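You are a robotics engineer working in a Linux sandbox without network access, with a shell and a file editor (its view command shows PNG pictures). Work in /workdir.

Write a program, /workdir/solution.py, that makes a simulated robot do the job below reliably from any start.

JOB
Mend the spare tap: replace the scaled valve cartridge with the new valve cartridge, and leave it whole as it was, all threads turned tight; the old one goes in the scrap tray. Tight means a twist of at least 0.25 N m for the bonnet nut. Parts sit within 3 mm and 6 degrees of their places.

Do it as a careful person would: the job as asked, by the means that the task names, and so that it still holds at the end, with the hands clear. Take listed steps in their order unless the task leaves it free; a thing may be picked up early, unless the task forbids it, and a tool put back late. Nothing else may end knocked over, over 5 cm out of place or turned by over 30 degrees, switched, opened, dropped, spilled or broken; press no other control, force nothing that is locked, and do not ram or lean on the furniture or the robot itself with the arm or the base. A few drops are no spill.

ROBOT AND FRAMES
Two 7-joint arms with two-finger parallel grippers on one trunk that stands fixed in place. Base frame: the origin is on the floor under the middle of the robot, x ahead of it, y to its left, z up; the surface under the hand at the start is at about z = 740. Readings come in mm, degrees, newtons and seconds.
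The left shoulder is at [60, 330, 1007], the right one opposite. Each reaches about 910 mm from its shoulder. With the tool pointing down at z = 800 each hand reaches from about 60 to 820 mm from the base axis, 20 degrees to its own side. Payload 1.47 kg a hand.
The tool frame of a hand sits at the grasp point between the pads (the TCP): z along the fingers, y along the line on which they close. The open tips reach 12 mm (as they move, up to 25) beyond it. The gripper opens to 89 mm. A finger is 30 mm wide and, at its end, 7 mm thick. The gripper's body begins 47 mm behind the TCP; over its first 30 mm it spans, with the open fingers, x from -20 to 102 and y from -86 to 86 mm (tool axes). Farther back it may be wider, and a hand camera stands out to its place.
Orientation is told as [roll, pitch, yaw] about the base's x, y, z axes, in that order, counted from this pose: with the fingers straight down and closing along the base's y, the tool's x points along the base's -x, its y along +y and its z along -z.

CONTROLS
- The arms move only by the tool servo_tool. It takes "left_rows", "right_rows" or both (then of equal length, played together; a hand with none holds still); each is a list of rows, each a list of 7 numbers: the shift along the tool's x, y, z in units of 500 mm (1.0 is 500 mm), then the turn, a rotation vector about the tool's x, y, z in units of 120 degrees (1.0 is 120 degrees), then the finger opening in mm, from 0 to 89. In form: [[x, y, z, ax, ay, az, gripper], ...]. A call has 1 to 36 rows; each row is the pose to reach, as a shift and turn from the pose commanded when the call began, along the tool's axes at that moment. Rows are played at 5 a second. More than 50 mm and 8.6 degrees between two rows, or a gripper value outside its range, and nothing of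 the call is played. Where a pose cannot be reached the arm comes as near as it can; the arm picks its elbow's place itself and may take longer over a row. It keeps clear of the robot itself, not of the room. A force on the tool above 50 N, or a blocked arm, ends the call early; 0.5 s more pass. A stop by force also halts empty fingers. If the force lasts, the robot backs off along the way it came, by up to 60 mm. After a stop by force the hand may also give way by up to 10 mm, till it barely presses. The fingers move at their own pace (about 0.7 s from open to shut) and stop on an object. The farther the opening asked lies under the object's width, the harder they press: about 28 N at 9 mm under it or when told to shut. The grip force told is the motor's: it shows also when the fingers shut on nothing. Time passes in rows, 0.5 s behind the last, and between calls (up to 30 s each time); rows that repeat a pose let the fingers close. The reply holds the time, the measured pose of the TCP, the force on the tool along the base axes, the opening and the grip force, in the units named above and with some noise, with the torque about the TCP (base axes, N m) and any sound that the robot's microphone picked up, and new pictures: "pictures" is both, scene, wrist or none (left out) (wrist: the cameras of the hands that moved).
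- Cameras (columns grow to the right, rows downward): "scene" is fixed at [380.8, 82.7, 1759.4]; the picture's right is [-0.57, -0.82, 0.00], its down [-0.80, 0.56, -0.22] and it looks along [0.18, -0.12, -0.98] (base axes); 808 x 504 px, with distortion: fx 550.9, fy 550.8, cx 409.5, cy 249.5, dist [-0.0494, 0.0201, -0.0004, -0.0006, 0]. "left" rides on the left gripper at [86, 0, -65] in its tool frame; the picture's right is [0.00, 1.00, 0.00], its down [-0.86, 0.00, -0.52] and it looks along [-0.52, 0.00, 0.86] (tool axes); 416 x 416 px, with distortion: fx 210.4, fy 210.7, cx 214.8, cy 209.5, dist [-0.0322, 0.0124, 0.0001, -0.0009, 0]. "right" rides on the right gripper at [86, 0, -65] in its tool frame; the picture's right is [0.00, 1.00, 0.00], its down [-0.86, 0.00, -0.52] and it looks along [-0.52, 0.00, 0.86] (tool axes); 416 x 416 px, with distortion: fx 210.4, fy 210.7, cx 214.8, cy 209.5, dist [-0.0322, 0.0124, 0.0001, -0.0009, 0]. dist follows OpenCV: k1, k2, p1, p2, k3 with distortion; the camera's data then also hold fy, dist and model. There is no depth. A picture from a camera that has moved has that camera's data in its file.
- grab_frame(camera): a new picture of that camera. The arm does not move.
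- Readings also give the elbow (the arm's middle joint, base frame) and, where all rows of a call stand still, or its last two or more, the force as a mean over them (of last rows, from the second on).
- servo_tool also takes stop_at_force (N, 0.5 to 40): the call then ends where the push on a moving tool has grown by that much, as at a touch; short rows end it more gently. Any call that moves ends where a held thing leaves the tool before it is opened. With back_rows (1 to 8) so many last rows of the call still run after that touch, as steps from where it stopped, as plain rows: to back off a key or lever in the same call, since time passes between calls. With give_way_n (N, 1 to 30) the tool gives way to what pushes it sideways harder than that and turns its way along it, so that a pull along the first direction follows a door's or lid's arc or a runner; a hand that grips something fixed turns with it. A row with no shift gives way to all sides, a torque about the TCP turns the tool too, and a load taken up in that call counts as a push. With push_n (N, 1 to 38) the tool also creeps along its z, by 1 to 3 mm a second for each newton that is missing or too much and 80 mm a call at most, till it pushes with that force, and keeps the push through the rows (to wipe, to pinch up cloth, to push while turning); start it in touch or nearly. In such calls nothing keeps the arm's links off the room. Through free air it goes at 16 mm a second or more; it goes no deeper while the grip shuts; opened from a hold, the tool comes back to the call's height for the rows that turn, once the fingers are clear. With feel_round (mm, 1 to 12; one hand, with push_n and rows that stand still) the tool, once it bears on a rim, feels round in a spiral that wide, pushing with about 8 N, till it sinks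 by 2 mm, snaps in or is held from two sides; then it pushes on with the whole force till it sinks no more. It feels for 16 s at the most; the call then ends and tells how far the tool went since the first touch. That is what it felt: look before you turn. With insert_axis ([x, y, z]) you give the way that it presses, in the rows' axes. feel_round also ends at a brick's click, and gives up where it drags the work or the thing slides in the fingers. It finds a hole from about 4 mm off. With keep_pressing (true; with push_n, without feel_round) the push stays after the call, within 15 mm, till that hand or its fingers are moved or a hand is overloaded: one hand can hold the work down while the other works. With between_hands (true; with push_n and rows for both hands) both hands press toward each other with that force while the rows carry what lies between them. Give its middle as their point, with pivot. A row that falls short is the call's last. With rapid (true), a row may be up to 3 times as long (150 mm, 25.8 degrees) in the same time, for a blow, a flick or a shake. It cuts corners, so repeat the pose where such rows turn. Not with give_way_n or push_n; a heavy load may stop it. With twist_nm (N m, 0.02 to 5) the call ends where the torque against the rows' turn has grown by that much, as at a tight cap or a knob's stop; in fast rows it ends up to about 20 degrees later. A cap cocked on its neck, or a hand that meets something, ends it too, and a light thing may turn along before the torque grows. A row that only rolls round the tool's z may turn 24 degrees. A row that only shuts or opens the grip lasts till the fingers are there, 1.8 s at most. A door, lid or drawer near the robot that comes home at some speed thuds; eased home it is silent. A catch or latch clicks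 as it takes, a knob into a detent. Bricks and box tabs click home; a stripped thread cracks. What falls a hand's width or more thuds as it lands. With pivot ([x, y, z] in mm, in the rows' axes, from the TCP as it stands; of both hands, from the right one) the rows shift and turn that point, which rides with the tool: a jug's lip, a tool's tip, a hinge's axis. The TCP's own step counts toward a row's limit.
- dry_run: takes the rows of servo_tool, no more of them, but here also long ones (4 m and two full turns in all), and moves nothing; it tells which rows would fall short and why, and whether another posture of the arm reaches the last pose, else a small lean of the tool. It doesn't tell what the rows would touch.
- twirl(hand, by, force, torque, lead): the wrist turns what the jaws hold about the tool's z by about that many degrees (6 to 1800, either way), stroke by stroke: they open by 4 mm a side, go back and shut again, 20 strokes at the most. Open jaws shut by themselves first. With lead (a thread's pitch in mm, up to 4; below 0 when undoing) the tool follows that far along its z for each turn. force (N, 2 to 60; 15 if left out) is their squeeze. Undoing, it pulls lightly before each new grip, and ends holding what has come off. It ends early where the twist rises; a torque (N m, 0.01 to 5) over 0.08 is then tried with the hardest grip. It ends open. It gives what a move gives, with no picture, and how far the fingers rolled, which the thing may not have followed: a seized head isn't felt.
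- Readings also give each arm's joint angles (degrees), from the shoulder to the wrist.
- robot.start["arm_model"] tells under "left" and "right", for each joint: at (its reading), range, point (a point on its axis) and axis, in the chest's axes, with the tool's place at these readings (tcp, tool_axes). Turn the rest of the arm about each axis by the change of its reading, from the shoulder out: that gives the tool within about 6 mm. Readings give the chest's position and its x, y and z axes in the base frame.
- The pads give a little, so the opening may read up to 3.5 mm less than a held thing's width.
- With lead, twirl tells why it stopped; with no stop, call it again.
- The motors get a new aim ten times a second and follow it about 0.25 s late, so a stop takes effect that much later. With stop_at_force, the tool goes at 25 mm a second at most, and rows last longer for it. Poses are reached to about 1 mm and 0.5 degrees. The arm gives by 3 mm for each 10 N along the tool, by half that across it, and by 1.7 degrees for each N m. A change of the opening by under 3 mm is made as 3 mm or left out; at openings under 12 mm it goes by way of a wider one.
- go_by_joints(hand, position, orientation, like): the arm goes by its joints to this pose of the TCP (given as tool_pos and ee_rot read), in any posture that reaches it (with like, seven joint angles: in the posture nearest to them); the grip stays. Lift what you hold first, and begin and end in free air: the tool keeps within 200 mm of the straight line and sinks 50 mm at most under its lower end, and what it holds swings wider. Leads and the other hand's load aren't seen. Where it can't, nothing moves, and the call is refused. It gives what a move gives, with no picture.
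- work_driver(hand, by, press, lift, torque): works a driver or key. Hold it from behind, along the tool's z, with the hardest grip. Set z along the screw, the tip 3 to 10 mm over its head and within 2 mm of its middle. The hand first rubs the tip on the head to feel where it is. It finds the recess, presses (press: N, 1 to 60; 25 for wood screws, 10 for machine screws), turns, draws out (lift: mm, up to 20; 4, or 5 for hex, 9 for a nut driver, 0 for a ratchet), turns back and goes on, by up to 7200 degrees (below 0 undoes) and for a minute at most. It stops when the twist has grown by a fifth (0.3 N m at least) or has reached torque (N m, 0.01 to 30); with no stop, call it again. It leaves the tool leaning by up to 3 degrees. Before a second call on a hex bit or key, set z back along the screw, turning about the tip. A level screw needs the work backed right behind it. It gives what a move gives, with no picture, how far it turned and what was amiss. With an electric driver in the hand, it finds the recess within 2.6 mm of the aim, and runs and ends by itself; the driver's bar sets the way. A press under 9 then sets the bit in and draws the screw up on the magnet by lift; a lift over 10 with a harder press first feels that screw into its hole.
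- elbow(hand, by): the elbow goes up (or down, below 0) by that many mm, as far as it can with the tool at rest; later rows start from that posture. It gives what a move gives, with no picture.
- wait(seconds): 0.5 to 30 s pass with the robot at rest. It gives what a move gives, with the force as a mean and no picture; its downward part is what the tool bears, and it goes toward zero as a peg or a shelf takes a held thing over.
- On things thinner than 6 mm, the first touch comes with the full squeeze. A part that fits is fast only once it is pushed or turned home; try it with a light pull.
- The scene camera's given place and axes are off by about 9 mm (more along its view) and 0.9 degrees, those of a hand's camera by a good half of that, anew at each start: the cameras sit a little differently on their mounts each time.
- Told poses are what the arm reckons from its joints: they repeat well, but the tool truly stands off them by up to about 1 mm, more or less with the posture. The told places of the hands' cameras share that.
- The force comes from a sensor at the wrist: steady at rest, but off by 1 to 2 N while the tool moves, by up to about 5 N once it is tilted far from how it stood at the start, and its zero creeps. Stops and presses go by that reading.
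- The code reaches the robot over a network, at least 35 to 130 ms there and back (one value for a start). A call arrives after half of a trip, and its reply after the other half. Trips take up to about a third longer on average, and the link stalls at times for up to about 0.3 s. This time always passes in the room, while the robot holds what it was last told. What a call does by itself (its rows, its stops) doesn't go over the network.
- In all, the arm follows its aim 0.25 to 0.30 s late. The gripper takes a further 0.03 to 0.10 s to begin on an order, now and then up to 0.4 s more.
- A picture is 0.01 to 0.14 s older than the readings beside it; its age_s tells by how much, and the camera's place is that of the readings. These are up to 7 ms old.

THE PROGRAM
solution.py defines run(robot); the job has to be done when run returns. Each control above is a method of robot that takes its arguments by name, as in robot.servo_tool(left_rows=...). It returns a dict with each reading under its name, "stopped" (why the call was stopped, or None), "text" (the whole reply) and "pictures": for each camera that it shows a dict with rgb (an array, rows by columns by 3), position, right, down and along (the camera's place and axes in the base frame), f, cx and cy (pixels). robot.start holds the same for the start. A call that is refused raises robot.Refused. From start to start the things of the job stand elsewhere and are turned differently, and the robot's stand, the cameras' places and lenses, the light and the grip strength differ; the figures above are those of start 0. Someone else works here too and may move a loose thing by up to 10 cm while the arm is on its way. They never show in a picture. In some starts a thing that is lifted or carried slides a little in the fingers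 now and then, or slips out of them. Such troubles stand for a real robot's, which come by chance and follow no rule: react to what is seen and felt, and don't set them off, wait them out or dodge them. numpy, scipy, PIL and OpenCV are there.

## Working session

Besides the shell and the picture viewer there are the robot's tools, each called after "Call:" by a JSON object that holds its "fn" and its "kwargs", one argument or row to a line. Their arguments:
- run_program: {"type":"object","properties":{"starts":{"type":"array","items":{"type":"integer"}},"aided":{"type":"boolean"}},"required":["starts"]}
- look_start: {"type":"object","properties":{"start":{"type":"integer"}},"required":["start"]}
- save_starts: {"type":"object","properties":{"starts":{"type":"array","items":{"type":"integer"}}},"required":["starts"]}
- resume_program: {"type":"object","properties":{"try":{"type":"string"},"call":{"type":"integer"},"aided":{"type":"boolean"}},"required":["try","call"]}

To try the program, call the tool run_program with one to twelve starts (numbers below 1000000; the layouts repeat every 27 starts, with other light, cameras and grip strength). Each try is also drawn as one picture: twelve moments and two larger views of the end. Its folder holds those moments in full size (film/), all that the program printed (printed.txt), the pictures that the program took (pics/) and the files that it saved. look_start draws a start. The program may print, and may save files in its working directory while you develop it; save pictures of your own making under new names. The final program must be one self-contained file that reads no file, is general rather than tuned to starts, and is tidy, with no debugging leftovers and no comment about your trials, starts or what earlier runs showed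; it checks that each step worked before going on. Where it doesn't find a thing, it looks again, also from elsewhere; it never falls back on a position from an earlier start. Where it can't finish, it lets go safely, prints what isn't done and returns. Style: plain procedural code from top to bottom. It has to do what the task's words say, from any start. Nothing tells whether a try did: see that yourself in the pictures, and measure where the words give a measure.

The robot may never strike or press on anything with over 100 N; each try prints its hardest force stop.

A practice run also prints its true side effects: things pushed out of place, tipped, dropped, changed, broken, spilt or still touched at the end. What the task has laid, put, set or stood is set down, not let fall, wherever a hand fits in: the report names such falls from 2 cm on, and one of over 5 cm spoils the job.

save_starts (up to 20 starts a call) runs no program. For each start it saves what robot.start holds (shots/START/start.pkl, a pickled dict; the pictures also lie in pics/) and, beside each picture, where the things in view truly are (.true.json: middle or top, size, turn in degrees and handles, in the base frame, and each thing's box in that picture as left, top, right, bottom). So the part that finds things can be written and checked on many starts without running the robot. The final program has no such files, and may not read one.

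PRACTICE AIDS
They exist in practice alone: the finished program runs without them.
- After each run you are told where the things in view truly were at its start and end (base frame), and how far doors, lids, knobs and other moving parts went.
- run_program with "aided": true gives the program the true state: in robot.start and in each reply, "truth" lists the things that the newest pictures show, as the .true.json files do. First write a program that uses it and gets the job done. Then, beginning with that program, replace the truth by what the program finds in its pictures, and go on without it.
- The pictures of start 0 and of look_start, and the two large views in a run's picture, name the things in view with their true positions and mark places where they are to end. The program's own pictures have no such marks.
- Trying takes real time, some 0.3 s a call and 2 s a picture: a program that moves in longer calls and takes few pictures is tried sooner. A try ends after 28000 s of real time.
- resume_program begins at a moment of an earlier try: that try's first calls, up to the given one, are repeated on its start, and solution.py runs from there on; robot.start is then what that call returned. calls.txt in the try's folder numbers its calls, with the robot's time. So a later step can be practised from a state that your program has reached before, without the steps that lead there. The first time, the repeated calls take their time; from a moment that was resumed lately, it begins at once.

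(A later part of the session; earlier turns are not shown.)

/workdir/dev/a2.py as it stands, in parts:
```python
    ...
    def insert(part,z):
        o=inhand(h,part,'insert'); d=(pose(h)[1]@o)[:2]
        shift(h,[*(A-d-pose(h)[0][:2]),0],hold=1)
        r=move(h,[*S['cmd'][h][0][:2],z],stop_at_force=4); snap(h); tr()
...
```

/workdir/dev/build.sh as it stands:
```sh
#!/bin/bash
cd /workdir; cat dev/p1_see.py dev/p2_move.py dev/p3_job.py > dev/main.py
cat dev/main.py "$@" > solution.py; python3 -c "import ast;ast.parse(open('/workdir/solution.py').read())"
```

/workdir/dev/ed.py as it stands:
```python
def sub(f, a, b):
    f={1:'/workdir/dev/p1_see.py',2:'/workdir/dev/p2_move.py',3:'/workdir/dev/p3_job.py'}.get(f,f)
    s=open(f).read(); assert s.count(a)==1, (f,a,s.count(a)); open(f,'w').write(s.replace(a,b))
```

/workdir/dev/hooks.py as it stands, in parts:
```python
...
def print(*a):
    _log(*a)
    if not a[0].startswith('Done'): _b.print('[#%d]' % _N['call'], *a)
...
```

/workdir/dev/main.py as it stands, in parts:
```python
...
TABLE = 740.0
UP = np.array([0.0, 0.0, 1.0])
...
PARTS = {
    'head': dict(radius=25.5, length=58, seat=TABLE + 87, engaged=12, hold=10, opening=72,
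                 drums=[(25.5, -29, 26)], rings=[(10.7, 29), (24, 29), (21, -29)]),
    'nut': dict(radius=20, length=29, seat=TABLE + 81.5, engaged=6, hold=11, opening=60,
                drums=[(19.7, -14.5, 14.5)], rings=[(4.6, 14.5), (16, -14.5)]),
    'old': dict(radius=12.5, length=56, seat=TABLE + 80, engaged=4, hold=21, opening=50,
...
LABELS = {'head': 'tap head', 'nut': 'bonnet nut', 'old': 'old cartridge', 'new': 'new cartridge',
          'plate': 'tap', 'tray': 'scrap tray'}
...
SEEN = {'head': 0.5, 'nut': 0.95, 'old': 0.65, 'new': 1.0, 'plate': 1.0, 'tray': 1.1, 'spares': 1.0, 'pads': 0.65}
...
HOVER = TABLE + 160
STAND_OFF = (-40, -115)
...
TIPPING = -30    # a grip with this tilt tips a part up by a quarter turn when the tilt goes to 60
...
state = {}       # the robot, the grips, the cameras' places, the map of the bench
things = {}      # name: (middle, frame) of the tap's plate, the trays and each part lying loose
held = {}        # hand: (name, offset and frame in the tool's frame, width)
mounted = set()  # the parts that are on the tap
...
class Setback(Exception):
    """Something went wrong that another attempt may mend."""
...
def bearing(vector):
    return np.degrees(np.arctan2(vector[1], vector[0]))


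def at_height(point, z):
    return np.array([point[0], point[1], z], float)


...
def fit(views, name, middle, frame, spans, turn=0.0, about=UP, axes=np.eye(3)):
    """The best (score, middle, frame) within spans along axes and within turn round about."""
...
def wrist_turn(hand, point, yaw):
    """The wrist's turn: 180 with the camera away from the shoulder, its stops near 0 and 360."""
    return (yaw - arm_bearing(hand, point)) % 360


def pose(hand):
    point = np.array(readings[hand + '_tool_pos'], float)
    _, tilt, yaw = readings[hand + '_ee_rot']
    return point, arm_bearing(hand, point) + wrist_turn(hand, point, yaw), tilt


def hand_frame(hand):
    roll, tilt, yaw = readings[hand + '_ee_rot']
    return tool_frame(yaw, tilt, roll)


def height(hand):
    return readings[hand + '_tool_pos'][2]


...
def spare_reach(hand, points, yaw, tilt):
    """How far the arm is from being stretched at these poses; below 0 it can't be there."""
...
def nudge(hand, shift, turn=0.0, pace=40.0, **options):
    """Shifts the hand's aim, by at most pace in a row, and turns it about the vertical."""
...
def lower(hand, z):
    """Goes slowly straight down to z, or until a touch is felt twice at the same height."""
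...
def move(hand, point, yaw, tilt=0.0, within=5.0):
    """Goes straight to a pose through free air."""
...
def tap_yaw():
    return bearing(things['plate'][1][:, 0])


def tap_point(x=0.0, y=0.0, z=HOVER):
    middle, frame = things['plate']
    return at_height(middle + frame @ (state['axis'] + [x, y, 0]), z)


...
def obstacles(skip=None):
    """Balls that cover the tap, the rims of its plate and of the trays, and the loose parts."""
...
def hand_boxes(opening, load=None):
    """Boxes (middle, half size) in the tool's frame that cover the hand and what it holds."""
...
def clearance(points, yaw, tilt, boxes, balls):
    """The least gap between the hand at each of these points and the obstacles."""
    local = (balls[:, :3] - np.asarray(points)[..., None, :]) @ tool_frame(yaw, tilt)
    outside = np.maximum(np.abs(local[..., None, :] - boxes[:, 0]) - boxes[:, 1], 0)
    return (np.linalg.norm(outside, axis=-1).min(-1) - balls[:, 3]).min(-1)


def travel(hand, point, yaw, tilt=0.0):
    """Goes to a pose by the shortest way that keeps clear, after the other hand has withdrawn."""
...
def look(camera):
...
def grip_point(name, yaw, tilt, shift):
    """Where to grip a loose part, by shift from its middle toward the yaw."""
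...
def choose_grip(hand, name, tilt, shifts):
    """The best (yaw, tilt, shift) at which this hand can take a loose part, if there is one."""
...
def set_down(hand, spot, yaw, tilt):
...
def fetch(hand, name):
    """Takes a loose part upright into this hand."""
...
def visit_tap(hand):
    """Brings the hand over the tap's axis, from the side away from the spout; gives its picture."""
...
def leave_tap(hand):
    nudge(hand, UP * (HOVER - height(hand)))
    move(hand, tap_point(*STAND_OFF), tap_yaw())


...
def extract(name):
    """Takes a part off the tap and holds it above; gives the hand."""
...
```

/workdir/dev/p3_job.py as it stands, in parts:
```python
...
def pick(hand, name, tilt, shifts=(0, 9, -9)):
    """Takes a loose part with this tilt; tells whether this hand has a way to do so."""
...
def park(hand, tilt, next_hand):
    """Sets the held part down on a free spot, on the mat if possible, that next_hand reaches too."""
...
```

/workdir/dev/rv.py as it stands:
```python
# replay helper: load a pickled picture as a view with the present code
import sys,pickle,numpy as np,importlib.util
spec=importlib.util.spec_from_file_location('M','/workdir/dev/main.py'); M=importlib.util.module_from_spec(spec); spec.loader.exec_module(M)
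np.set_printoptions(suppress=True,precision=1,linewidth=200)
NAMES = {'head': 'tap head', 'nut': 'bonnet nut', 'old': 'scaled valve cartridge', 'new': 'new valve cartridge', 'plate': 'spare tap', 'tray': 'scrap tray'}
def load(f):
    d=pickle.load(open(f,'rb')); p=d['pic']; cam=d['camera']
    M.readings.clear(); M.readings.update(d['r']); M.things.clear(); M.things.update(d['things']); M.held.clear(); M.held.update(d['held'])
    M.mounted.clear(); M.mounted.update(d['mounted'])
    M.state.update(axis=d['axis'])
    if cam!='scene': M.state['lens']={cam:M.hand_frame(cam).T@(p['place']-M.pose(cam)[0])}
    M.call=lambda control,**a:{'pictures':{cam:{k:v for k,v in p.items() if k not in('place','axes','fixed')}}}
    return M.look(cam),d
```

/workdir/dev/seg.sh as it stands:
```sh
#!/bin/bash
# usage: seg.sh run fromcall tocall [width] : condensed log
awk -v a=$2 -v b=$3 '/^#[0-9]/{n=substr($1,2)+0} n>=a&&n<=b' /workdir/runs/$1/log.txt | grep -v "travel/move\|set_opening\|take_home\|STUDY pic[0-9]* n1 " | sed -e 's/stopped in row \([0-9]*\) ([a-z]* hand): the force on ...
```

```bash
cd /workdir/dev; cat > /tmp/edit5.py <<'EOF'
import sys; sys.path.insert(0,'/workdir/dev')
from ed import sub
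sub(3, """    travel(hand, point + (55 if spot[2] > TABLE else 40) * UP, yaw, tilt)
    lower(hand, point[2] - 10)
    if height(hand) > point[2] + 22:
        state['taken'].append(spot)
        raise Setback(f'something is in the way under the {LABELS[name]}')
""", """    travel(hand, point + (65 if spot[2] > TABLE else 50) * UP, yaw, tilt)
    lower(hand, point[2] - 10)
    early, before = height(hand) - point[2], state['early']
    state['early'] = early
    if early > 18 and abs(early - before) > 5:
        state['taken'].append(spot)
        raise Setback(f'the {LABELS[name]} touches down too soon')
""")
sub(3, "def set_down(hand, spot, yaw, tilt):\n", '''def set_down(hand, spot, yaw, tilt):
    """Lowers the held part till it touches. An early touch counts when it comes alike twice: the part hangs low."""
''')
sub(3, "taken=[], missed=[], tare=np.zeros(3),\n                 opening", "taken=[], missed=[],\n                 early=0.0, tare=np.zeros(3), opening")
sub(3, '''def see_tap(hand):''', '''def over_tap(hand, x=0.0, y=0.0):
    """A point high enough, as far as the arm reaches, for a part that hangs low to pass over the tap."""
    z = next((z for z in (HOVER + 30, HOVER + 15) if spare_reach(hand, tap_point(z=z), 0, 0) > 0), HOVER)
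    return tap_point(x, y, z)


def check_hold(hand, view):
    """Measures how far the held part has slid in the fingers."""
    name, offset, frame, width = held[hand]
    point, tool = pose(hand)[0], hand_frame(hand)
    score, middle, _ = fit([view], name, point + tool @ (offset + 10 * UP), tool @ frame, [0, 0, 24], axes=tool)
    if score > SEEN[name]:
        held[hand] = name, tool.T @ (middle - point), frame, width
    if score < SEEN[name] or abs(held[hand][1][2] - PARTS[name]['hold']) > 8:
        raise Setback(f'the {LABELS[name]} has shifted in the fingers')


def see_tap(hand):''')
sub(3, '''def check_hold(hand, view):
    """Measures how far the held part has slid in the fingers."""
    name, offset, frame, width = held[hand]
    point, tool = pose(hand)[0], hand_frame(hand)
    score, middle, _ = fit([view], name, point + tool @ offset, tool @ frame, [0, 0, 16], axes=tool)
    if score < SEEN[name] or abs(tool[:, 2] @ (middle - point) - PARTS[name]['hold']) > 8:
        raise Setback(f'the {LABELS[name]} has shifted in the fingers')
    held[hand] = name, tool.T @ (middle - point), frame, width


''', '')
sub(3, """    view, before = look(hand), tap_point(80)
    middle, frame = things['plate']
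""", """    view, before = look(hand), tap_point(80)
    if hand in held:
        check_hold(hand, view)
    middle, frame = things['plate']
""")
sub(3, "        travel(hand, tap_point(*STAND_OFF), tap_yaw())", "        travel(hand, over_tap(hand, *STAND_OFF), tap_yaw())")
sub(3, "        move(hand, tap_point(), tap_yaw())\n", "        move(hand, over_tap(hand), tap_yaw())\n")
sub(3, """    nudge(hand, UP * (HOVER - height(hand)))
    move(hand, tap_point(*STAND_OFF), tap_yaw())
""", """    nudge(hand, UP * (over_tap(hand)[2] - height(hand)))
    move(hand, over_tap(hand, *STAND_OFF), tap_yaw())
""")
sub(3, '''    """Takes a part off the tap and holds it above; gives the hand."""''', '''    """Takes a part off the tap and carries it clear; gives the hand."""''')
sub(3, """    mounted.remove(name)
    nudge(hand, UP * (HOVER - height(hand)))
    return hand
""", """    mounted.remove(name)
    leave_tap(hand)
    return hand
""")
sub(3, """    hand = extract(name)
    leave_tap(hand)
""", """    hand = extract(name)
""")
sub(3, """        extract(name)
        leave_tap(hand)
    else:
        fetch(hand, name)
    check_hold(hand, visit_tap(hand))
""", """        extract(name)
    else:
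        fetch(hand, name)
    visit_tap(hand)
""")
sub(3, "and height(hand) < HOVER + 10:", "and height(hand) < HOVER + 40:")
EOF
python3 /tmp/edit5.py; ./build.sh dev/hooks.py; awk 'length>120{print FILENAME": "FNR": "length}' main.py; grep -n "state.update" -A4 p3_job.py
```

```text
520:    state.update(robot=robot, busy=None, worker='right', axis=-PLATE_MIDDLE, taken=[], missed=[],
521-                 early=0.0, tare=np.zeros(3), opening={hand: min(89, readings[hand + '_width']) for hand in HOMES},
522-                 lens={hand: CAMERA_PLACE for hand in HOMES})
523-    todo = [('find the tap, the scrap tray and the new cartridge', survey, None),
524-            ('pull the tap head off', take_off, 'head'),
```

```bash
cd /workdir/dev; cat > hooks_slide.py <<'EOF'

# ---- development: grips too high, as if the part had slid
_rng = np.random.default_rng()
_take0 = take_hold
_DONE = set()
def _take(hand, name, middle, frame):
    key = name, _sys._getframe(1).f_code.co_name
    if key not in _DONE and key != ('nut', 'extract') and frame[2, 2] > 0.9:
        _DONE.add(key)
        s = _rng.uniform(*{'head': (12, 30), 'nut': (5, 22), 'old': (4, 10), 'new': (4, 10)}[name])
        print('SLIDE %s %.0f' % (key, s)); nudge(hand, UP * s); middle = middle + UP * s
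    return _take0(hand, name, middle, frame)
take_hold = _take
EOF
./build.sh dev/hooks.py dev/hooks_slide.py
```

```text
(no output)
```

Call:
{"fn": "run_program", "kwargs": {
  "starts": [22,17,6,11],
  "aided": true
}}

```text
start 22: the program ran to its end; ended at 587 s after 346 calls; force stops 0; side effects: none; picture: runs/030_start22/film.png
truly, at the start (base frame, mm): spare tap middle [628.0, -3.0, 845.0], turned -66.0 degrees; new valve cartridge middle [676.0, -264.0, 772.0], turned 86.0 degrees; tap head middle [610.0, 22.0, 827.0], turned -66.0 degrees; scrap top [838.0, 192.0, 744.0], turned -95.0 degrees
truly, at the end (base frame, mm): spare tap middle [628.0, -3.0, 845.0], turned -66.0 degrees; tap head middle [610.0, 22.0, 827.0], turned -66.0 degrees; scaled valve cartridge middle [838.0, 195.0, 757.0], turned 170.0 degrees; scrap top [838.0, 192.0, 744.0], turned -95.0 degrees; red tea towel middle [736.0, 425.0, 762.0], its own corners [[777.0, 407.0, 741.0], [831.0, 338.0, 784.0], [676.0, 401.0, 741.0], [737.0, 542.0, 741.0]], 21% lying open; spares tray middle [703.0, -296.0, 746.0], turned -94.0 degrees
[#15] SLIDE ('head', 'extract') 19
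[#26] Setback: the tap head touches down too soon.
[#114] SLIDE ('old', 'extract') 6
[#128] Setback: the old cartridge slipped out of the fingers.
[#169] SLIDE ('new', 'pick') 7
[#206] SLIDE ('nut', 'pick') 20
[#211] Setback: the bonnet nut has shifted in the fingers.
[#296] SLIDE ('head', 'pick') 25
[#301] Setback: the tap head has shifted in the fingers.

start 17: the program ran to its end; ended at 557 s after 344 calls; force stops 0; side effects: none; picture: runs/030_start17/film.png
truly, at the start (base frame, mm): spare tap middle [680.0, -44.0, 845.0], turned -104.0 degrees; new valve cartridge middle [644.0, -308.0, 772.0], turned 93.0 degrees; tap head middle [681.0, -13.0, 827.0], turned -104.0 degrees; scrap top [610.0, 163.0, 744.0], turned -116.0 degrees; scrap tray middle [610.0, 163.0, 755.0], turned -116.0 degrees
truly, at the end (base frame, mm): spare tap middle [680.0, -44.0, 845.0], turned -104.0 degrees; bonnet nut middle [681.0, -13.0, 822.0], turned -98.0 degrees; tap head middle [681.0, -13.0, 827.0], turned -103.0 degrees; scaled valve cartridge middle [608.0, 158.0, 772.0], turned 163.0 degrees; scrap top [610.0, 163.0, 744.0], turned -116.0 degrees; red tea towel middle [686.0, 375.0, 762.0], its own corners [[727.0, 357.0, 741.0], [781.0, 288.0, 784.0], [626.0, 351.0, 741.0], [687.0, 492.0, 741.0]], 21% lying open; spares tray middle [675.0, -336.0, 746.0], turned -87.0 degrees
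[#13] SLIDE ('head', 'extract') 17
[#115] SLIDE ('old', 'extract') 5
[#145] SLIDE ('old', 'pick') 10
[#167] SLIDE ('new', 'pick') 7
[#205] SLIDE ('nut', 'pick') 9
[#210] Setback: the bonnet nut has shifted in the fingers.
[#296] SLIDE ('head', 'pick') 21
[#301] Setback: the tap head has shifted in the fingers.

start 6: the program ran to its end; ended at 566 s after 320 calls; force stops 0; side effects: none; picture: runs/030_start6/film.png
truly, at the start (base frame, mm): spare tap middle [706.0, -120.0, 845.0], turned -82.0 degrees; new valve cartridge middle [679.0, -362.0, 772.0], turned 91.0 degrees; tap head middle [695.0, -91.0, 827.0], turned -82.0 degrees; scrap top [710.0, 94.0, 744.0], turned -79.0 degrees
truly, at the end (base frame, mm): spare tap middle [706.0, -120.0, 845.0], turned -82.0 degrees; new valve cartridge middle [402.0, 41.0, 752.0], turned 26.0 degrees; bonnet nut middle [501.0, -159.0, 754.0], turned -40.0 degrees; tap head middle [455.0, -66.0, 769.0], turned -82.0 degrees; scaled valve cartridge middle [709.0, 93.0, 772.0], turned 160.0 degrees; scrap top [710.0, 94.0, 744.0], turned -79.0 degrees; spares tray middle [709.0, -392.0, 746.0], turned -89.0 degrees; red tea towel middle [736.0, 326.0, 762.0], its own corners [[776.0, 308.0, 741.0], [831.0, 239.0, 784.0], [676.0, 301.0, 741.0], [737.0, 443.0, 741.0]], 21% lying open
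[#15] SLIDE ('head', 'extract') 25
[#27] Setback: the tap head touches down too soon.
[#122] SLIDE ('old', 'extract') 6
[#150] SLIDE ('old', 'pick') 8
[#169] SLIDE ('new', 'pick') 8
[#175] Setback: the new cartridge has shifted in the fingers.
[#190] Setback: the new cartridge slipped out of the fingers.
[#225] Setback: the fingers missed the new cartridge.
[#317] Stopped: the new cartridge could not be stood up. Not done: put the new cartridge in; screw the bonnet nut on tight; press the tap head on.

start 11: the program ran to its end; ended at 634 s after 370 calls; force stops 0; side effects: none; picture: runs/030_start11/film.png
truly, at the start (base frame, mm): spare tap middle [679.0, 31.0, 845.0], turned -109.0 degrees; new valve cartridge middle [727.0, -220.0, 772.0], turned 105.0 degrees; tap head middle [683.0, 61.0, 827.0], turned -109.0 degrees; scrap top [819.0, 284.0, 744.0], turned -88.0 degrees
truly, at the end (base frame, mm): spare tap middle [679.0, 31.0, 845.0], turned -109.0 degrees; new valve cartridge middle [682.0, 61.0, 820.0], turned 105.0 degrees; bonnet nut middle [683.0, 62.0, 822.0], turned -104.0 degrees; tap head middle [683.0, 62.0, 827.0], turned -106.0 degrees; scaled valve cartridge middle [814.0, 280.0, 772.0], turned -62.0 degrees; scrap top [819.0, 284.0, 744.0], turned -88.0 degrees; red tea towel middle [786.0, 476.0, 762.0], its own corners [[826.0, 458.0, 741.0], [881.0, 389.0, 784.0], [726.0, 451.0, 741.0], [786.0, 593.0, 741.0]], 21% lying open
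[#13] SLIDE ('head', 'extract') 20
[#25] Setback: the tap head touches down too soon.
[#118] SLIDE ('old', 'extract') 10
[#143] SLIDE ('old', 'pick') 8
[#167] SLIDE ('new', 'pick') 7
[#220] SLIDE ('nut', 'pick') 10
[#225] Setback: the bonnet nut has shifted in the fingers.
[#238] Setback: the bonnet nut slipped out of the fingers.
[#326] SLIDE ('head', 'pick') 25
[#331] Setback: the tap head has shifted in the fingers.
```

```bash
cd /workdir; dev/seg.sh 030_start6 169 320 150 | grep -v "rest/\|nudge" | head -110
```

```text
   FIT pic19 visit_tap/see_tap/check_hold new 1.52 [576.6 -68.7 900.1] up 1.0 head -108 err [-0.4 -0.7 -0.9] tt 0 yaw 91.0
Setback: the new cartridge has shifted in the fingers.
   FIT pic20 park/set_down/recheck new 1.67 [419.9  18.6 768. ] up 1.0 head -37 err [-0.1 -1.4  0. ] tt 0 yaw 89.0
   FIT pic21 fetch/pick/recheck new 1.66 [419.3  19.2 768. ] up 1.0 head -37 err [-0.7 -0.8  0. ] tt 0 yaw 89.0
#185 t300 r fetch/pick/move 419.8 19.7 853.8 | 0.4 -0.1 -81.3 |F -0.4 0.1 0.0 |w 39.6 0.0  
   FIT pic22 fetch/pick/recheck new 1.58 [419.5  20.8 768. ] up 1.0 head -37 err [-0.5  0.8  0. ] tt 0 yaw 89.0
Setback: the new cartridge slipped out of the fingers.
   STUDY pic25 n2 new 1.60 [478.9  19.8 752.5] up 0.0 head 24 err [ 0.9  0.8 -0.5] tt 90 yaw 115.0
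   STUDY pic25 n2 new 1.60 [478.9  19.8 752.5] up 0.0 head 24 err [ 0.9  0.8 -0.5] tt 90 yaw 115.0
   FIT pic26 bwr/pick/recheck new 1.69 [478.   18.2 752.5] up 0.0 head 23 err [-0.  -0.8 -0.5] tt 90 yaw 115.0
#210 t357 r bwr/pick/move 477.3 18.5 831.1 | -0.1 0.1 -65.7 |F -0.6 0.2 0.3 |w 70.7 0.1  
   FIT pic27 park/set_down/recheck new 1.67 [399.1  40.1 752.5] up 0.0 head -67 err [-1.9 -0.9 -0.5] tt 90 yaw 24.0
   FIT pic28 bwr/pick/recheck new 1.68 [401.   41.1 752.5] up 0.0 head -64 err [ 0.   0.1 -0.5] tt 90 yaw 24.0
#223 t384 r bwr/pick/move 400.8 40.0 834.8 | 0.3 -30.0 113.1 |F -0.1 -0.1 0.3 |w 39.6 0.1  
Setback: the fingers missed the new cartridge.
   STUDY pic31 n2 new 1.59 [400.9  40.7 752.5] up 0.0 head -66 err [-0.1 -0.3 -0.5] tt 90 yaw 24.0
   STUDY pic31 n2 new 1.59 [400.9  40.7 752.5] up 0.0 head -66 err [-0.1 -0.3 -0.5] tt 90 yaw 24.0
   FIT pic32 bwr/pick/recheck new 1.71 [399.3  40.  752.5] up 0.0 head -67 err [-1.7 -1.  -0.5] tt 90 yaw 24.0
#241 t425 r bwr/pick/move 399.5 39.8 831.7 | 0.1 -0.1 -155.8 |F -0.2 0.5 0.3 |w 70.7 0.1  
   FIT pic33 park/set_down/recheck new 1.69 [400.5  40.7 752.5] up -0.0 head -68 err [-1.5 -0.3 -0.5] tt 90 yaw 24.0
   FIT pic34 bwr/pick/recheck new 1.68 [400.5  40.7 752.5] up -0.0 head -68 err [-1.5 -0.3 -0.5] tt 90 yaw 24.0
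#252 t445 r bwr/pick/move 400.3 41.0 830.9 | 0.0 0.2 -158.0 |F -0.5 0.4 0.4 |w 70.7 0.0  
   FIT pic35 park/set_down/recheck new 1.72 [403.8  41.7 752.5] up -0.0 head -65 err [-1.2 -0.3 -0.5] tt 90 yaw 26.0
   FIT pic36 bwr/pick/recheck new 1.72 [403.6  41.5 752.5] up -0.0 head -65 err [-1.4 -0.5 -0.5] tt 90 yaw 26.0
#264 t464 r bwr/pick/move 403.3 42.3 831.2 | 0.2 0.4 -155.1 |F 0.5 0.2 0.1 |w 71.0 0.1  
   FIT pic37 park/set_down/recheck new 1.71 [398.4  39.6 752.6] up -0.0 head -67 err [-1.6 -0.4 -0.4] tt 90 yaw 25.0
   FIT pic38 bwr/pick/recheck new 1.70 [398.4  39.6 752.6] up -0.0 head -67 err [-1.6 -0.4 -0.4] tt 90 yaw 25.0
#275 t484 r bwr/pick/move 398.4 39.4 831.4 | 0.0 -0.1 -156.7 |F 0.1 0.5 0.1 |w 70.7 0.1  
   FIT pic39 park/set_down/recheck new 1.69 [399.9  41.1 752.6] up -0.0 head -66 err [-2.1  0.1  0.6] tt 90 yaw 26.0
   FIT pic40 bwr/pick/recheck new 1.69 [399.9  40.9 752.6] up -0.0 head -66 err [-2.1 -0.1  0.6] tt 90 yaw 26.0
#286 t503 r bwr/pick/move 399.7 41.3 830.8 | -0.1 0.1 -156.3 |F -0.1 0.5 0.1 |w 71.0 0.1  
   FIT pic41 park/set_down/recheck new 1.70 [400.2  39.8 752.5] up -0.0 head -66 err [-1.8 -0.2  0.5] tt 90 yaw 26.0
   FIT pic42 bwr/pick/recheck new 1.70 [400.2  40.1 752.5] up -0.0 head -66 err [-1.8  0.1  0.5] tt 90 yaw 26.0
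#297 t522 r bwr/pick/move 400.2 40.2 830.6 | 0.4 -0.1 -156.3 |F -0.1 0.4 0.0 |w 71.0 0.1  
   FIT pic43 park/set_down/recheck new 1.70 [399.4  41.3 752.7] up -0.0 head -66 err [-1.6 -0.7  0.7] tt 90 yaw 26.0
   FIT pic44 bwr/pick/recheck new 1.71 [399.4  41.3 752.7] up -0.0 head -67 err [-1.6 -0.7  0.7] tt 90 yaw 26.0
#308 t541 r bwr/pick/move 400.3 41.4 830.1 | 0.0 0.1 -156.3 |F -0.6 0.5 0.1 |w 71.0 0.2  
   FIT pic45 park/set_down/recheck new 1.71 [400.8  40.7 752.6] up -0.0 head -66 err [-1.2 -0.3  0.6] tt 90 yaw 26.0
Stopped: the new cartridge could not be stood up. Not done: put the new cartridge in; screw the bonnet nut on tight; press the tap head on.
```

```bash
cd /workdir; grep -E "^#(18[6-9]|19[01]|22[0-7]) " runs/030_start6/log.txt | cut -c1-210;  grep -E "^#(12[3-9]) " runs/030_start22/log.txt | cut -c1-210; grep -E "^#(23[3-9]) " runs/030_start11/log.txt | cut -c1-210; grep "FIT.*check_hold" runs/030_*/log.txt | awk '{print $5,$6,$15,$16,$17,$18}' | sort | head -60 | column -c 200
```

```text
#186 t306 r pick/lower/nudge 419.0 18.8 789.2 | 0.3 -0.1 -81.3 |F -0.6 0.3 0.2 |M -0.05 -0.07 -0.01 |w 39.6 0.1  
#188 t307 r pick/take_hold/set_opening 419.3 18.9 789.5 | 0.3 -0.1 -81.3 |F -0.1 0.2 0.5 |M -0.04 -0.03 -0.01 |w 24.4 28.0  
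#189 t309 r fetch/pick/nudge 419.4 18.7 833.6 | 0.3 -0.1 -81.3 |F -0.3 -0.1 -0.3 |M 0.0 -0.04 -0.01 |w 24.4 28.4  
#190 t310 r visit_tap/travel/move 497.1 -38.5 892.6 | -0.2 0.0 -81.2 |F -0.2 0.2 0.2 |M -0.04 -0.03 -0.01 |w 0.0 22.9  J-3 19 40 110 -14 55 -54 stopped in row 4 (right hand): the held thing left the tool; the c
#191 t312 r let_go/set_opening 497.4 -38.9 892.6 | -0.2 0.0 -81.2 |F -0.1 0.2 0.2 |M -0.04 -0.01 -0.01 |w 20.0 0.1  
#220 t379 r bring_within_reach/pick/set_opening 400.9 39.9 831.4 | 0.0 -0.1 -155.7 |F -0.5 0.2 0.1 |M -0.04 -0.07 0.0 |w 39.6 0.0  
#221 t383 r pick/travel/move 399.9 39.3 835.2 | -0.2 -29.8 113.3 |F -0.1 -0.4 0.2 |M 0.03 -0.02 -0.02 |w 39.6 0.2  J30 14 8 126 44 39 70 
#223 t384 r bring_within_reach/pick/move 400.8 40.0 834.8 | 0.3 -30.0 113.1 |F -0.1 -0.1 0.3 |M -0.02 -0.03 -0.01 |w 39.6 0.1  
#224 t389 r pick/lower/nudge 401.7 40.4 788.3 | 0.3 -29.7 113.1 |F -0.5 -0.2 1.2 |M -0.11 -0.07 -0.06 |w 39.6 0.0  stopped in row 21 (right hand): the force on the tool changed by as much as was asked; the comm
#225 t390 r pick/lower/nudge 401.8 40.3 788.1 | 0.2 -29.6 113.1 |F -0.8 0.1 1.5 |M -0.15 -0.12 -0.07 |w 39.6 0.1  stopped in row 3 (right hand): the force on the tool changed by as much as was asked; the comman
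#226 t391 r let_go/nudge 400.9 40.2 849.8 | 0.3 -29.9 113.1 |F 0.3 -0.1 -0.1 |M 0.0 0.04 0.02 |w 39.6 0.1  
#227 t395 r rest/travel/move 551.6 -451.6 1087.2 | 0.1 -0.4 60.1 |F -0.4 0.2 0.0 |M -0.04 -0.06 -0.01 |w 39.6 0.0  J0 5 -15 90 2 83 104 
#123 t206 r pull/yield_sideways/nudge 610.0 21.9 860.8 | 0.2 -0.2 -67.0 |F -0.1 0.5 -9.5 |M -0.02 0.01 0.01 |w 24.9 27.5  
#124 t208 r pull/yield_sideways/nudge 609.9 21.8 863.6 | 0.2 -0.2 -67.0 |F -0.6 0.1 -9.5 |M 0.01 -0.03 0.01 |w 24.9 27.7  
#125 t208 r pull/yield_sideways/nudge 610.1 22.6 868.6 | 0.1 -0.3 -67.0 |F -2.4 -2.0 -5.0 |M -0.09 0.13 0.0 |w 24.9 28.1  
#126 t210 r pull/yield_sideways/nudge 609.5 21.7 871.3 | 0.4 -0.2 -67.0 |F -0.2 0.5 -0.4 |M -0.05 -0.04 0.02 |w 24.9 28.4  
#127 t211 r extract/leave_tap/nudge 608.7 21.9 926.5 | 0.2 -0.2 -67.0 |F -0.2 0.6 -0.6 |M -0.08 -0.04 0.0 |w 24.9 27.5  
#128 t212 r extract/leave_tap/move 488.6 14.4 929.8 | 0.1 -0.1 -67.0 |F -0.1 0.2 -0.4 |M -0.03 -0.01 -0.02 |w 0.0 22.5  heard: thud | stopped in row 4 (right hand): the held thing left the tool; the commanded p
#129 t214 r let_go/set_opening 488.8 14.6 929.9 | 0.1 -0.1 -67.0 |F -0.3 0.0 -0.6 |M 0.0 -0.04 0.0 |w 20.0 0.1  
#234 t394 l fetch/pick/move 459.7 178.9 830.9 | 0.1 0.0 -108.4 |F -0.3 0.2 0.4 |M -0.03 -0.02 0.01 |w 54.5 0.1  
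#235 t400 l pick/lower/nudge 459.2 179.2 766.7 | 0.1 0.0 -108.4 |F -0.3 0.2 0.3 |M -0.03 -0.02 0.01 |w 54.5 0.1  
#237 t401 l pick/take_hold/set_opening 459.5 179.1 766.7 | -0.2 0.2 -108.4 |F -0.5 0.4 0.2 |M -0.04 -0.03 0.01 |w 39.2 28.1  
#238 t402 l fetch/pick/nudge 459.4 179.4 811.8 | -0.3 0.1 -108.4 |F -0.1 0.3 -0.1 |M -0.05 0.01 0.01 |w 0.0 19.5  stopped in row 3 (left hand): the held thing left the tool; the commanded pose is now the measur
#239 t403 l let_go/set_opening 459.4 179.3 811.8 | -0.3 0.1 -108.4 |F -0.4 0.4 0.0 |M -0.06 -0.03 0.0 |w 20.0 0.1  bash: column: command not found
```

```bash
cd /workdir; ls runs/030_start6/*.pkl | sed -n 23,30p; cat > /tmp/d.py <<'EOF'
import sys,glob; sys.path.insert(0,'/workdir/dev')
from rv import *
for n in ('026','028'):
    v,D=load(glob.glob('runs/030_start6/%s_*.pkl'%n)[0]); M.state['missed']=[]
    print({k:x[0] for k,x in M.things.items()}, {k:t['centre'] for k,t in D['truth'].items() if 'centre' in t})
    m,F=M.things['new']; yaw=M.bearing(F[:,2])+180; B=M.obstacles('new')
    for hand in ('right','left'):
        way=M.grip_point('new',yaw,-30,0)+np.outer([0,15,35,65],M.UP)
        print(hand,M.choose_grip(hand,'new',-30,(0,9,-9)),M.spare_reach(hand,way,yaw,-30),M.wrist_turn(hand,m,yaw),[M.clearance(way,yaw,-30,b[None],B).min().round() for b in M.hand_boxes(40)])
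EOF
python3 /tmp/d.py; grep -h "FIT.*check_hold" runs/030_*/log.txt | awk '{print $4,$5,$15,$16,$17,$18}' | sort | tr '\n' ';'
```

```text
runs/030_start6/023_scene_fetch-locate-overviews.pkl
runs/030_start6/024_left_locate-sightings-view_of.pkl
runs/030_start6/025_left_locate-sightings-view_of.pkl
runs/030_start6/026_right_bring_within_reach-pick-recheck.pkl
runs/030_start6/027_right_park-set_down-recheck.pkl
runs/030_start6/028_right_bring_within_reach-pick-recheck.pkl
runs/030_start6/029_scene_fetch-locate-overviews.pkl
runs/030_start6/030_left_locate-sightings-view_of.pkl
{'plate': array([ 704. , -124.1,  752. ]), 'tray': array([707.3,  92.8, 770. ]), 'head': array([520.6, -39.9, 769.1]), 'nut': array([ 500.2, -160.4,  754.6]), 'old': array([707.8,  93.3, 772. ]), 'new': array([478.9,  19.8, 752.5])} {'spare tap': [706.0, -120.0, 845.0], 'new valve cartridge': [478.0, 19.0, 753.0], 'bonnet nut': [501.0, -159.0, 754.0], 'tap head': [454.0, -66.0, 769.0], 'scaled valve cartridge': [709.0, 93.0, 772.0], 'scrap tray': [710.0, 94.0, 755.0], 'red tea towel': [736.0, 326.0, 762.0]}
right None [42.7 42.1 40.8 37.7] 164.4283580139817 [np.float64(16.0), np.float64(-1.0), np.float64(-7.0), np.float64(8.0), np.float64(55.0), np.float64(29.0), np.float64(115.0)]
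left None [123.  122.8 121.8 119. ] 240.817814783107 [np.float64(16.0), np.float64(-1.0), np.float64(-7.0), np.float64(8.0), np.float64(55.0), np.float64(29.0), np.float64(115.0)]
{'plate': array([ 704. , -124.1,  752. ]), 'tray': array([707.3,  92.8, 770. ]), 'head': array([520.6, -39.9, 769.1]), 'nut': array([ 500.2, -160.4,  754.6]), 'old': array([707.8,  93.3, 772. ]), 'new': array([399.1,  40.1, 752.5])} {'spare tap': [706.0, -120.0, 845.0], 'new valve cartridge': [401.0, 41.0, 753.0], 'bonnet nut': [501.0, -159.0, 754.0], 'tap head': [454.0, -66.0, 769.0], 'scaled valve cartridge': [709.0, 93.0, 772.0], 'scrap tray': [710.0, 94.0, 755.0], 'red tea towel': [736.0, 326.0, 762.0]}
right (np.float64(113.395589517317), -30, 0) [140.5 139.7 139.5 141.1] 65.88956995535875 [np.float64(86.0), np.float64(67.0), np.float64(53.0), np.float64(36.0), np.float64(115.0), np.float64(22.0), np.float64(76.0)]
left (np.float64(113.395589517317), -30, 0) [149.3 148.8 147.3 143.5] 153.9230853881727 [np.float64(86.0), np.float64(67.0), np.float64(53.0), np.float64(36.0), np.float64(115.0), np.float64(22.0), np.float64(76.0)]
head 1.05 -0.2 -0.5] truth tilt;head 1.09 0.6 -0.1] truth tilt;head 1.32 -0.4 -0.2] truth tilt;head 1.35 0.4 -0.4 -0.2] truth;head 1.37 0.3 -0.2 -0.7] truth;head 1.43 0.1 -0.6 -0.4] truth;head 1.57 -0.4 -0.4] truth tilt;head 1.58 0.3 -0.2] truth tilt;head 1.67 0.3 -1.1 -0.2] truth;new 1.38 -0.7 -1.8] truth tilt;new 1.49 -0.6 -1.9] truth tilt;new 1.50 [ 0.5 -0.8 -1.;new 1.51 0.8 0.9] truth tilt;new 1.52 -0.7 -0.9] truth tilt;new 1.58 0. -0.9 -1.6] truth;new 1.60 [ 0.3 0.8 -0.;nut 1.59 0.1 -0.1 -0.3] truth;nut 1.61 -0.2 -1.2] truth tilt;nut 1.61 -0.4 -0.3] truth tilt;nut 1.64 0.4 -0.2 -0.1] truth;nut 1.64 0.4 -0.7 -0.9] truth;nut 1.66 -0.4 -1.7] truth tilt;nut 1.67 -1.4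 -0.8] truth tilt;nut 1.69 -0. -0.7] truth tilt;nut 1.70 -0.6 -0.2] truth tilt;
```

```bash
cd /workdir/dev; cat > /tmp/edit6.py <<'EOF'
import sys; sys.path.insert(0,'/workdir/dev')
from ed import sub
sub(1, "FINGER_TIP = 25\n", "LIFT = 70        # a hand goes sideways only this high over where it grips or lets go\nFINGER_TIP = 25\n")
sub(3, "np.outer([0, 15, 35, 65], UP)", "np.outer([0, 15, 35, LIFT], UP)")
sub(3, "grip_point(name, *grip) + 65 * UP", "grip_point(name, *grip) + LIFT * UP")
sub(3, "move(hand, point + 65 * UP, yaw, tilt, within=1.5)", "move(hand, point + LIFT * UP, yaw, tilt, within=1.5)")
sub(3, "    nudge(hand, 45 * UP)\n", "    nudge(hand, LIFT * UP)\n")
sub(3, "point + (65 if spot[2] > TABLE else 50) * UP", "point + LIFT * UP")
sub(3, "    nudge(hand, 65 * UP)\n", "    nudge(hand, LIFT * UP)\n")
sub(3, "for z in (0, 65)))", "for z in (0, LIFT)))")
sub(3, "spare_reach(hand, points + 65 * UP, yaw, tilt)", "spare_reach(hand, points + LIFT * UP, yaw, tilt)")
sub(3, """        if pick(hand, name, tilt):
            return park(hand, 60 if tilt == TIPPING else tilt, next_hand)
""", """        place = at_height(things[name][0], TABLE)
        if not pick(hand, name, tilt):
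            continue
        if tilt == TIPPING:
            return park(hand, 60, next_hand)
        state['taken'].append(place)
        return park(hand, tilt, next_hand)
""")
sub(3, "spare_reach(next_hand, spots + 110 * UP, 0, 0) > 15", "spare_reach(next_hand, spots + 120 * UP, 0, 0) > 15")
EOF
python3 /tmp/edit6.py; ./build.sh dev/hooks.py; grep -n "65\b\|110" p3_job.py; cat > /tmp/mv.py <<'EOF'
import glob,pickle,sys,numpy as np
for d in sys.argv[1:]:
    last={}
    for f in sorted(glob.glob(d+'/*.pkl')):
        D=pickle.load(open(f,'rb'))
        for k,n in (('head','tap head'),('nut','bonnet nut'),('old','scaled valve cartridge'),('new','new valve cartridge'),('tray','scrap tray')):
            t=D['truth'].get(n)
            if t and k in D['things']:
                e=np.linalg.norm((D['things'][k][0]-t['centre'])[:2])
                if e>30 and not last.get(k): print(d,f.split('/')[-1],k,'stale by %.0f'%e)
                last[k]=e>30
EOF
cd ..; python3 /tmp/mv.py runs/02[015]_* runs/030_* runs/01[89]_*
```

```text
399:        way = spot + np.outer([35, 110], UP)
410:        travel(hand, place[0] + 110 * UP, *place[1:])
482:        nudge(hand, UP * (TABLE + 110 - height(hand)))
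runs/020_start17 013_right_fetch-pick-recheck.pkl head stale by 77
runs/020_start17 106_right_locate-sightings-view_of.pkl head stale by 1069
runs/021_start25 022_right_fetch-pick-recheck.pkl nut stale by 63
runs/025_start25 022_right_fetch-pick-recheck.pkl nut stale by 51
runs/030_start6 023_scene_fetch-locate-overviews.pkl head stale by 72
runs/019_start12 041_right_extract-visit_tap-see_tap.pkl head stale by 71
```

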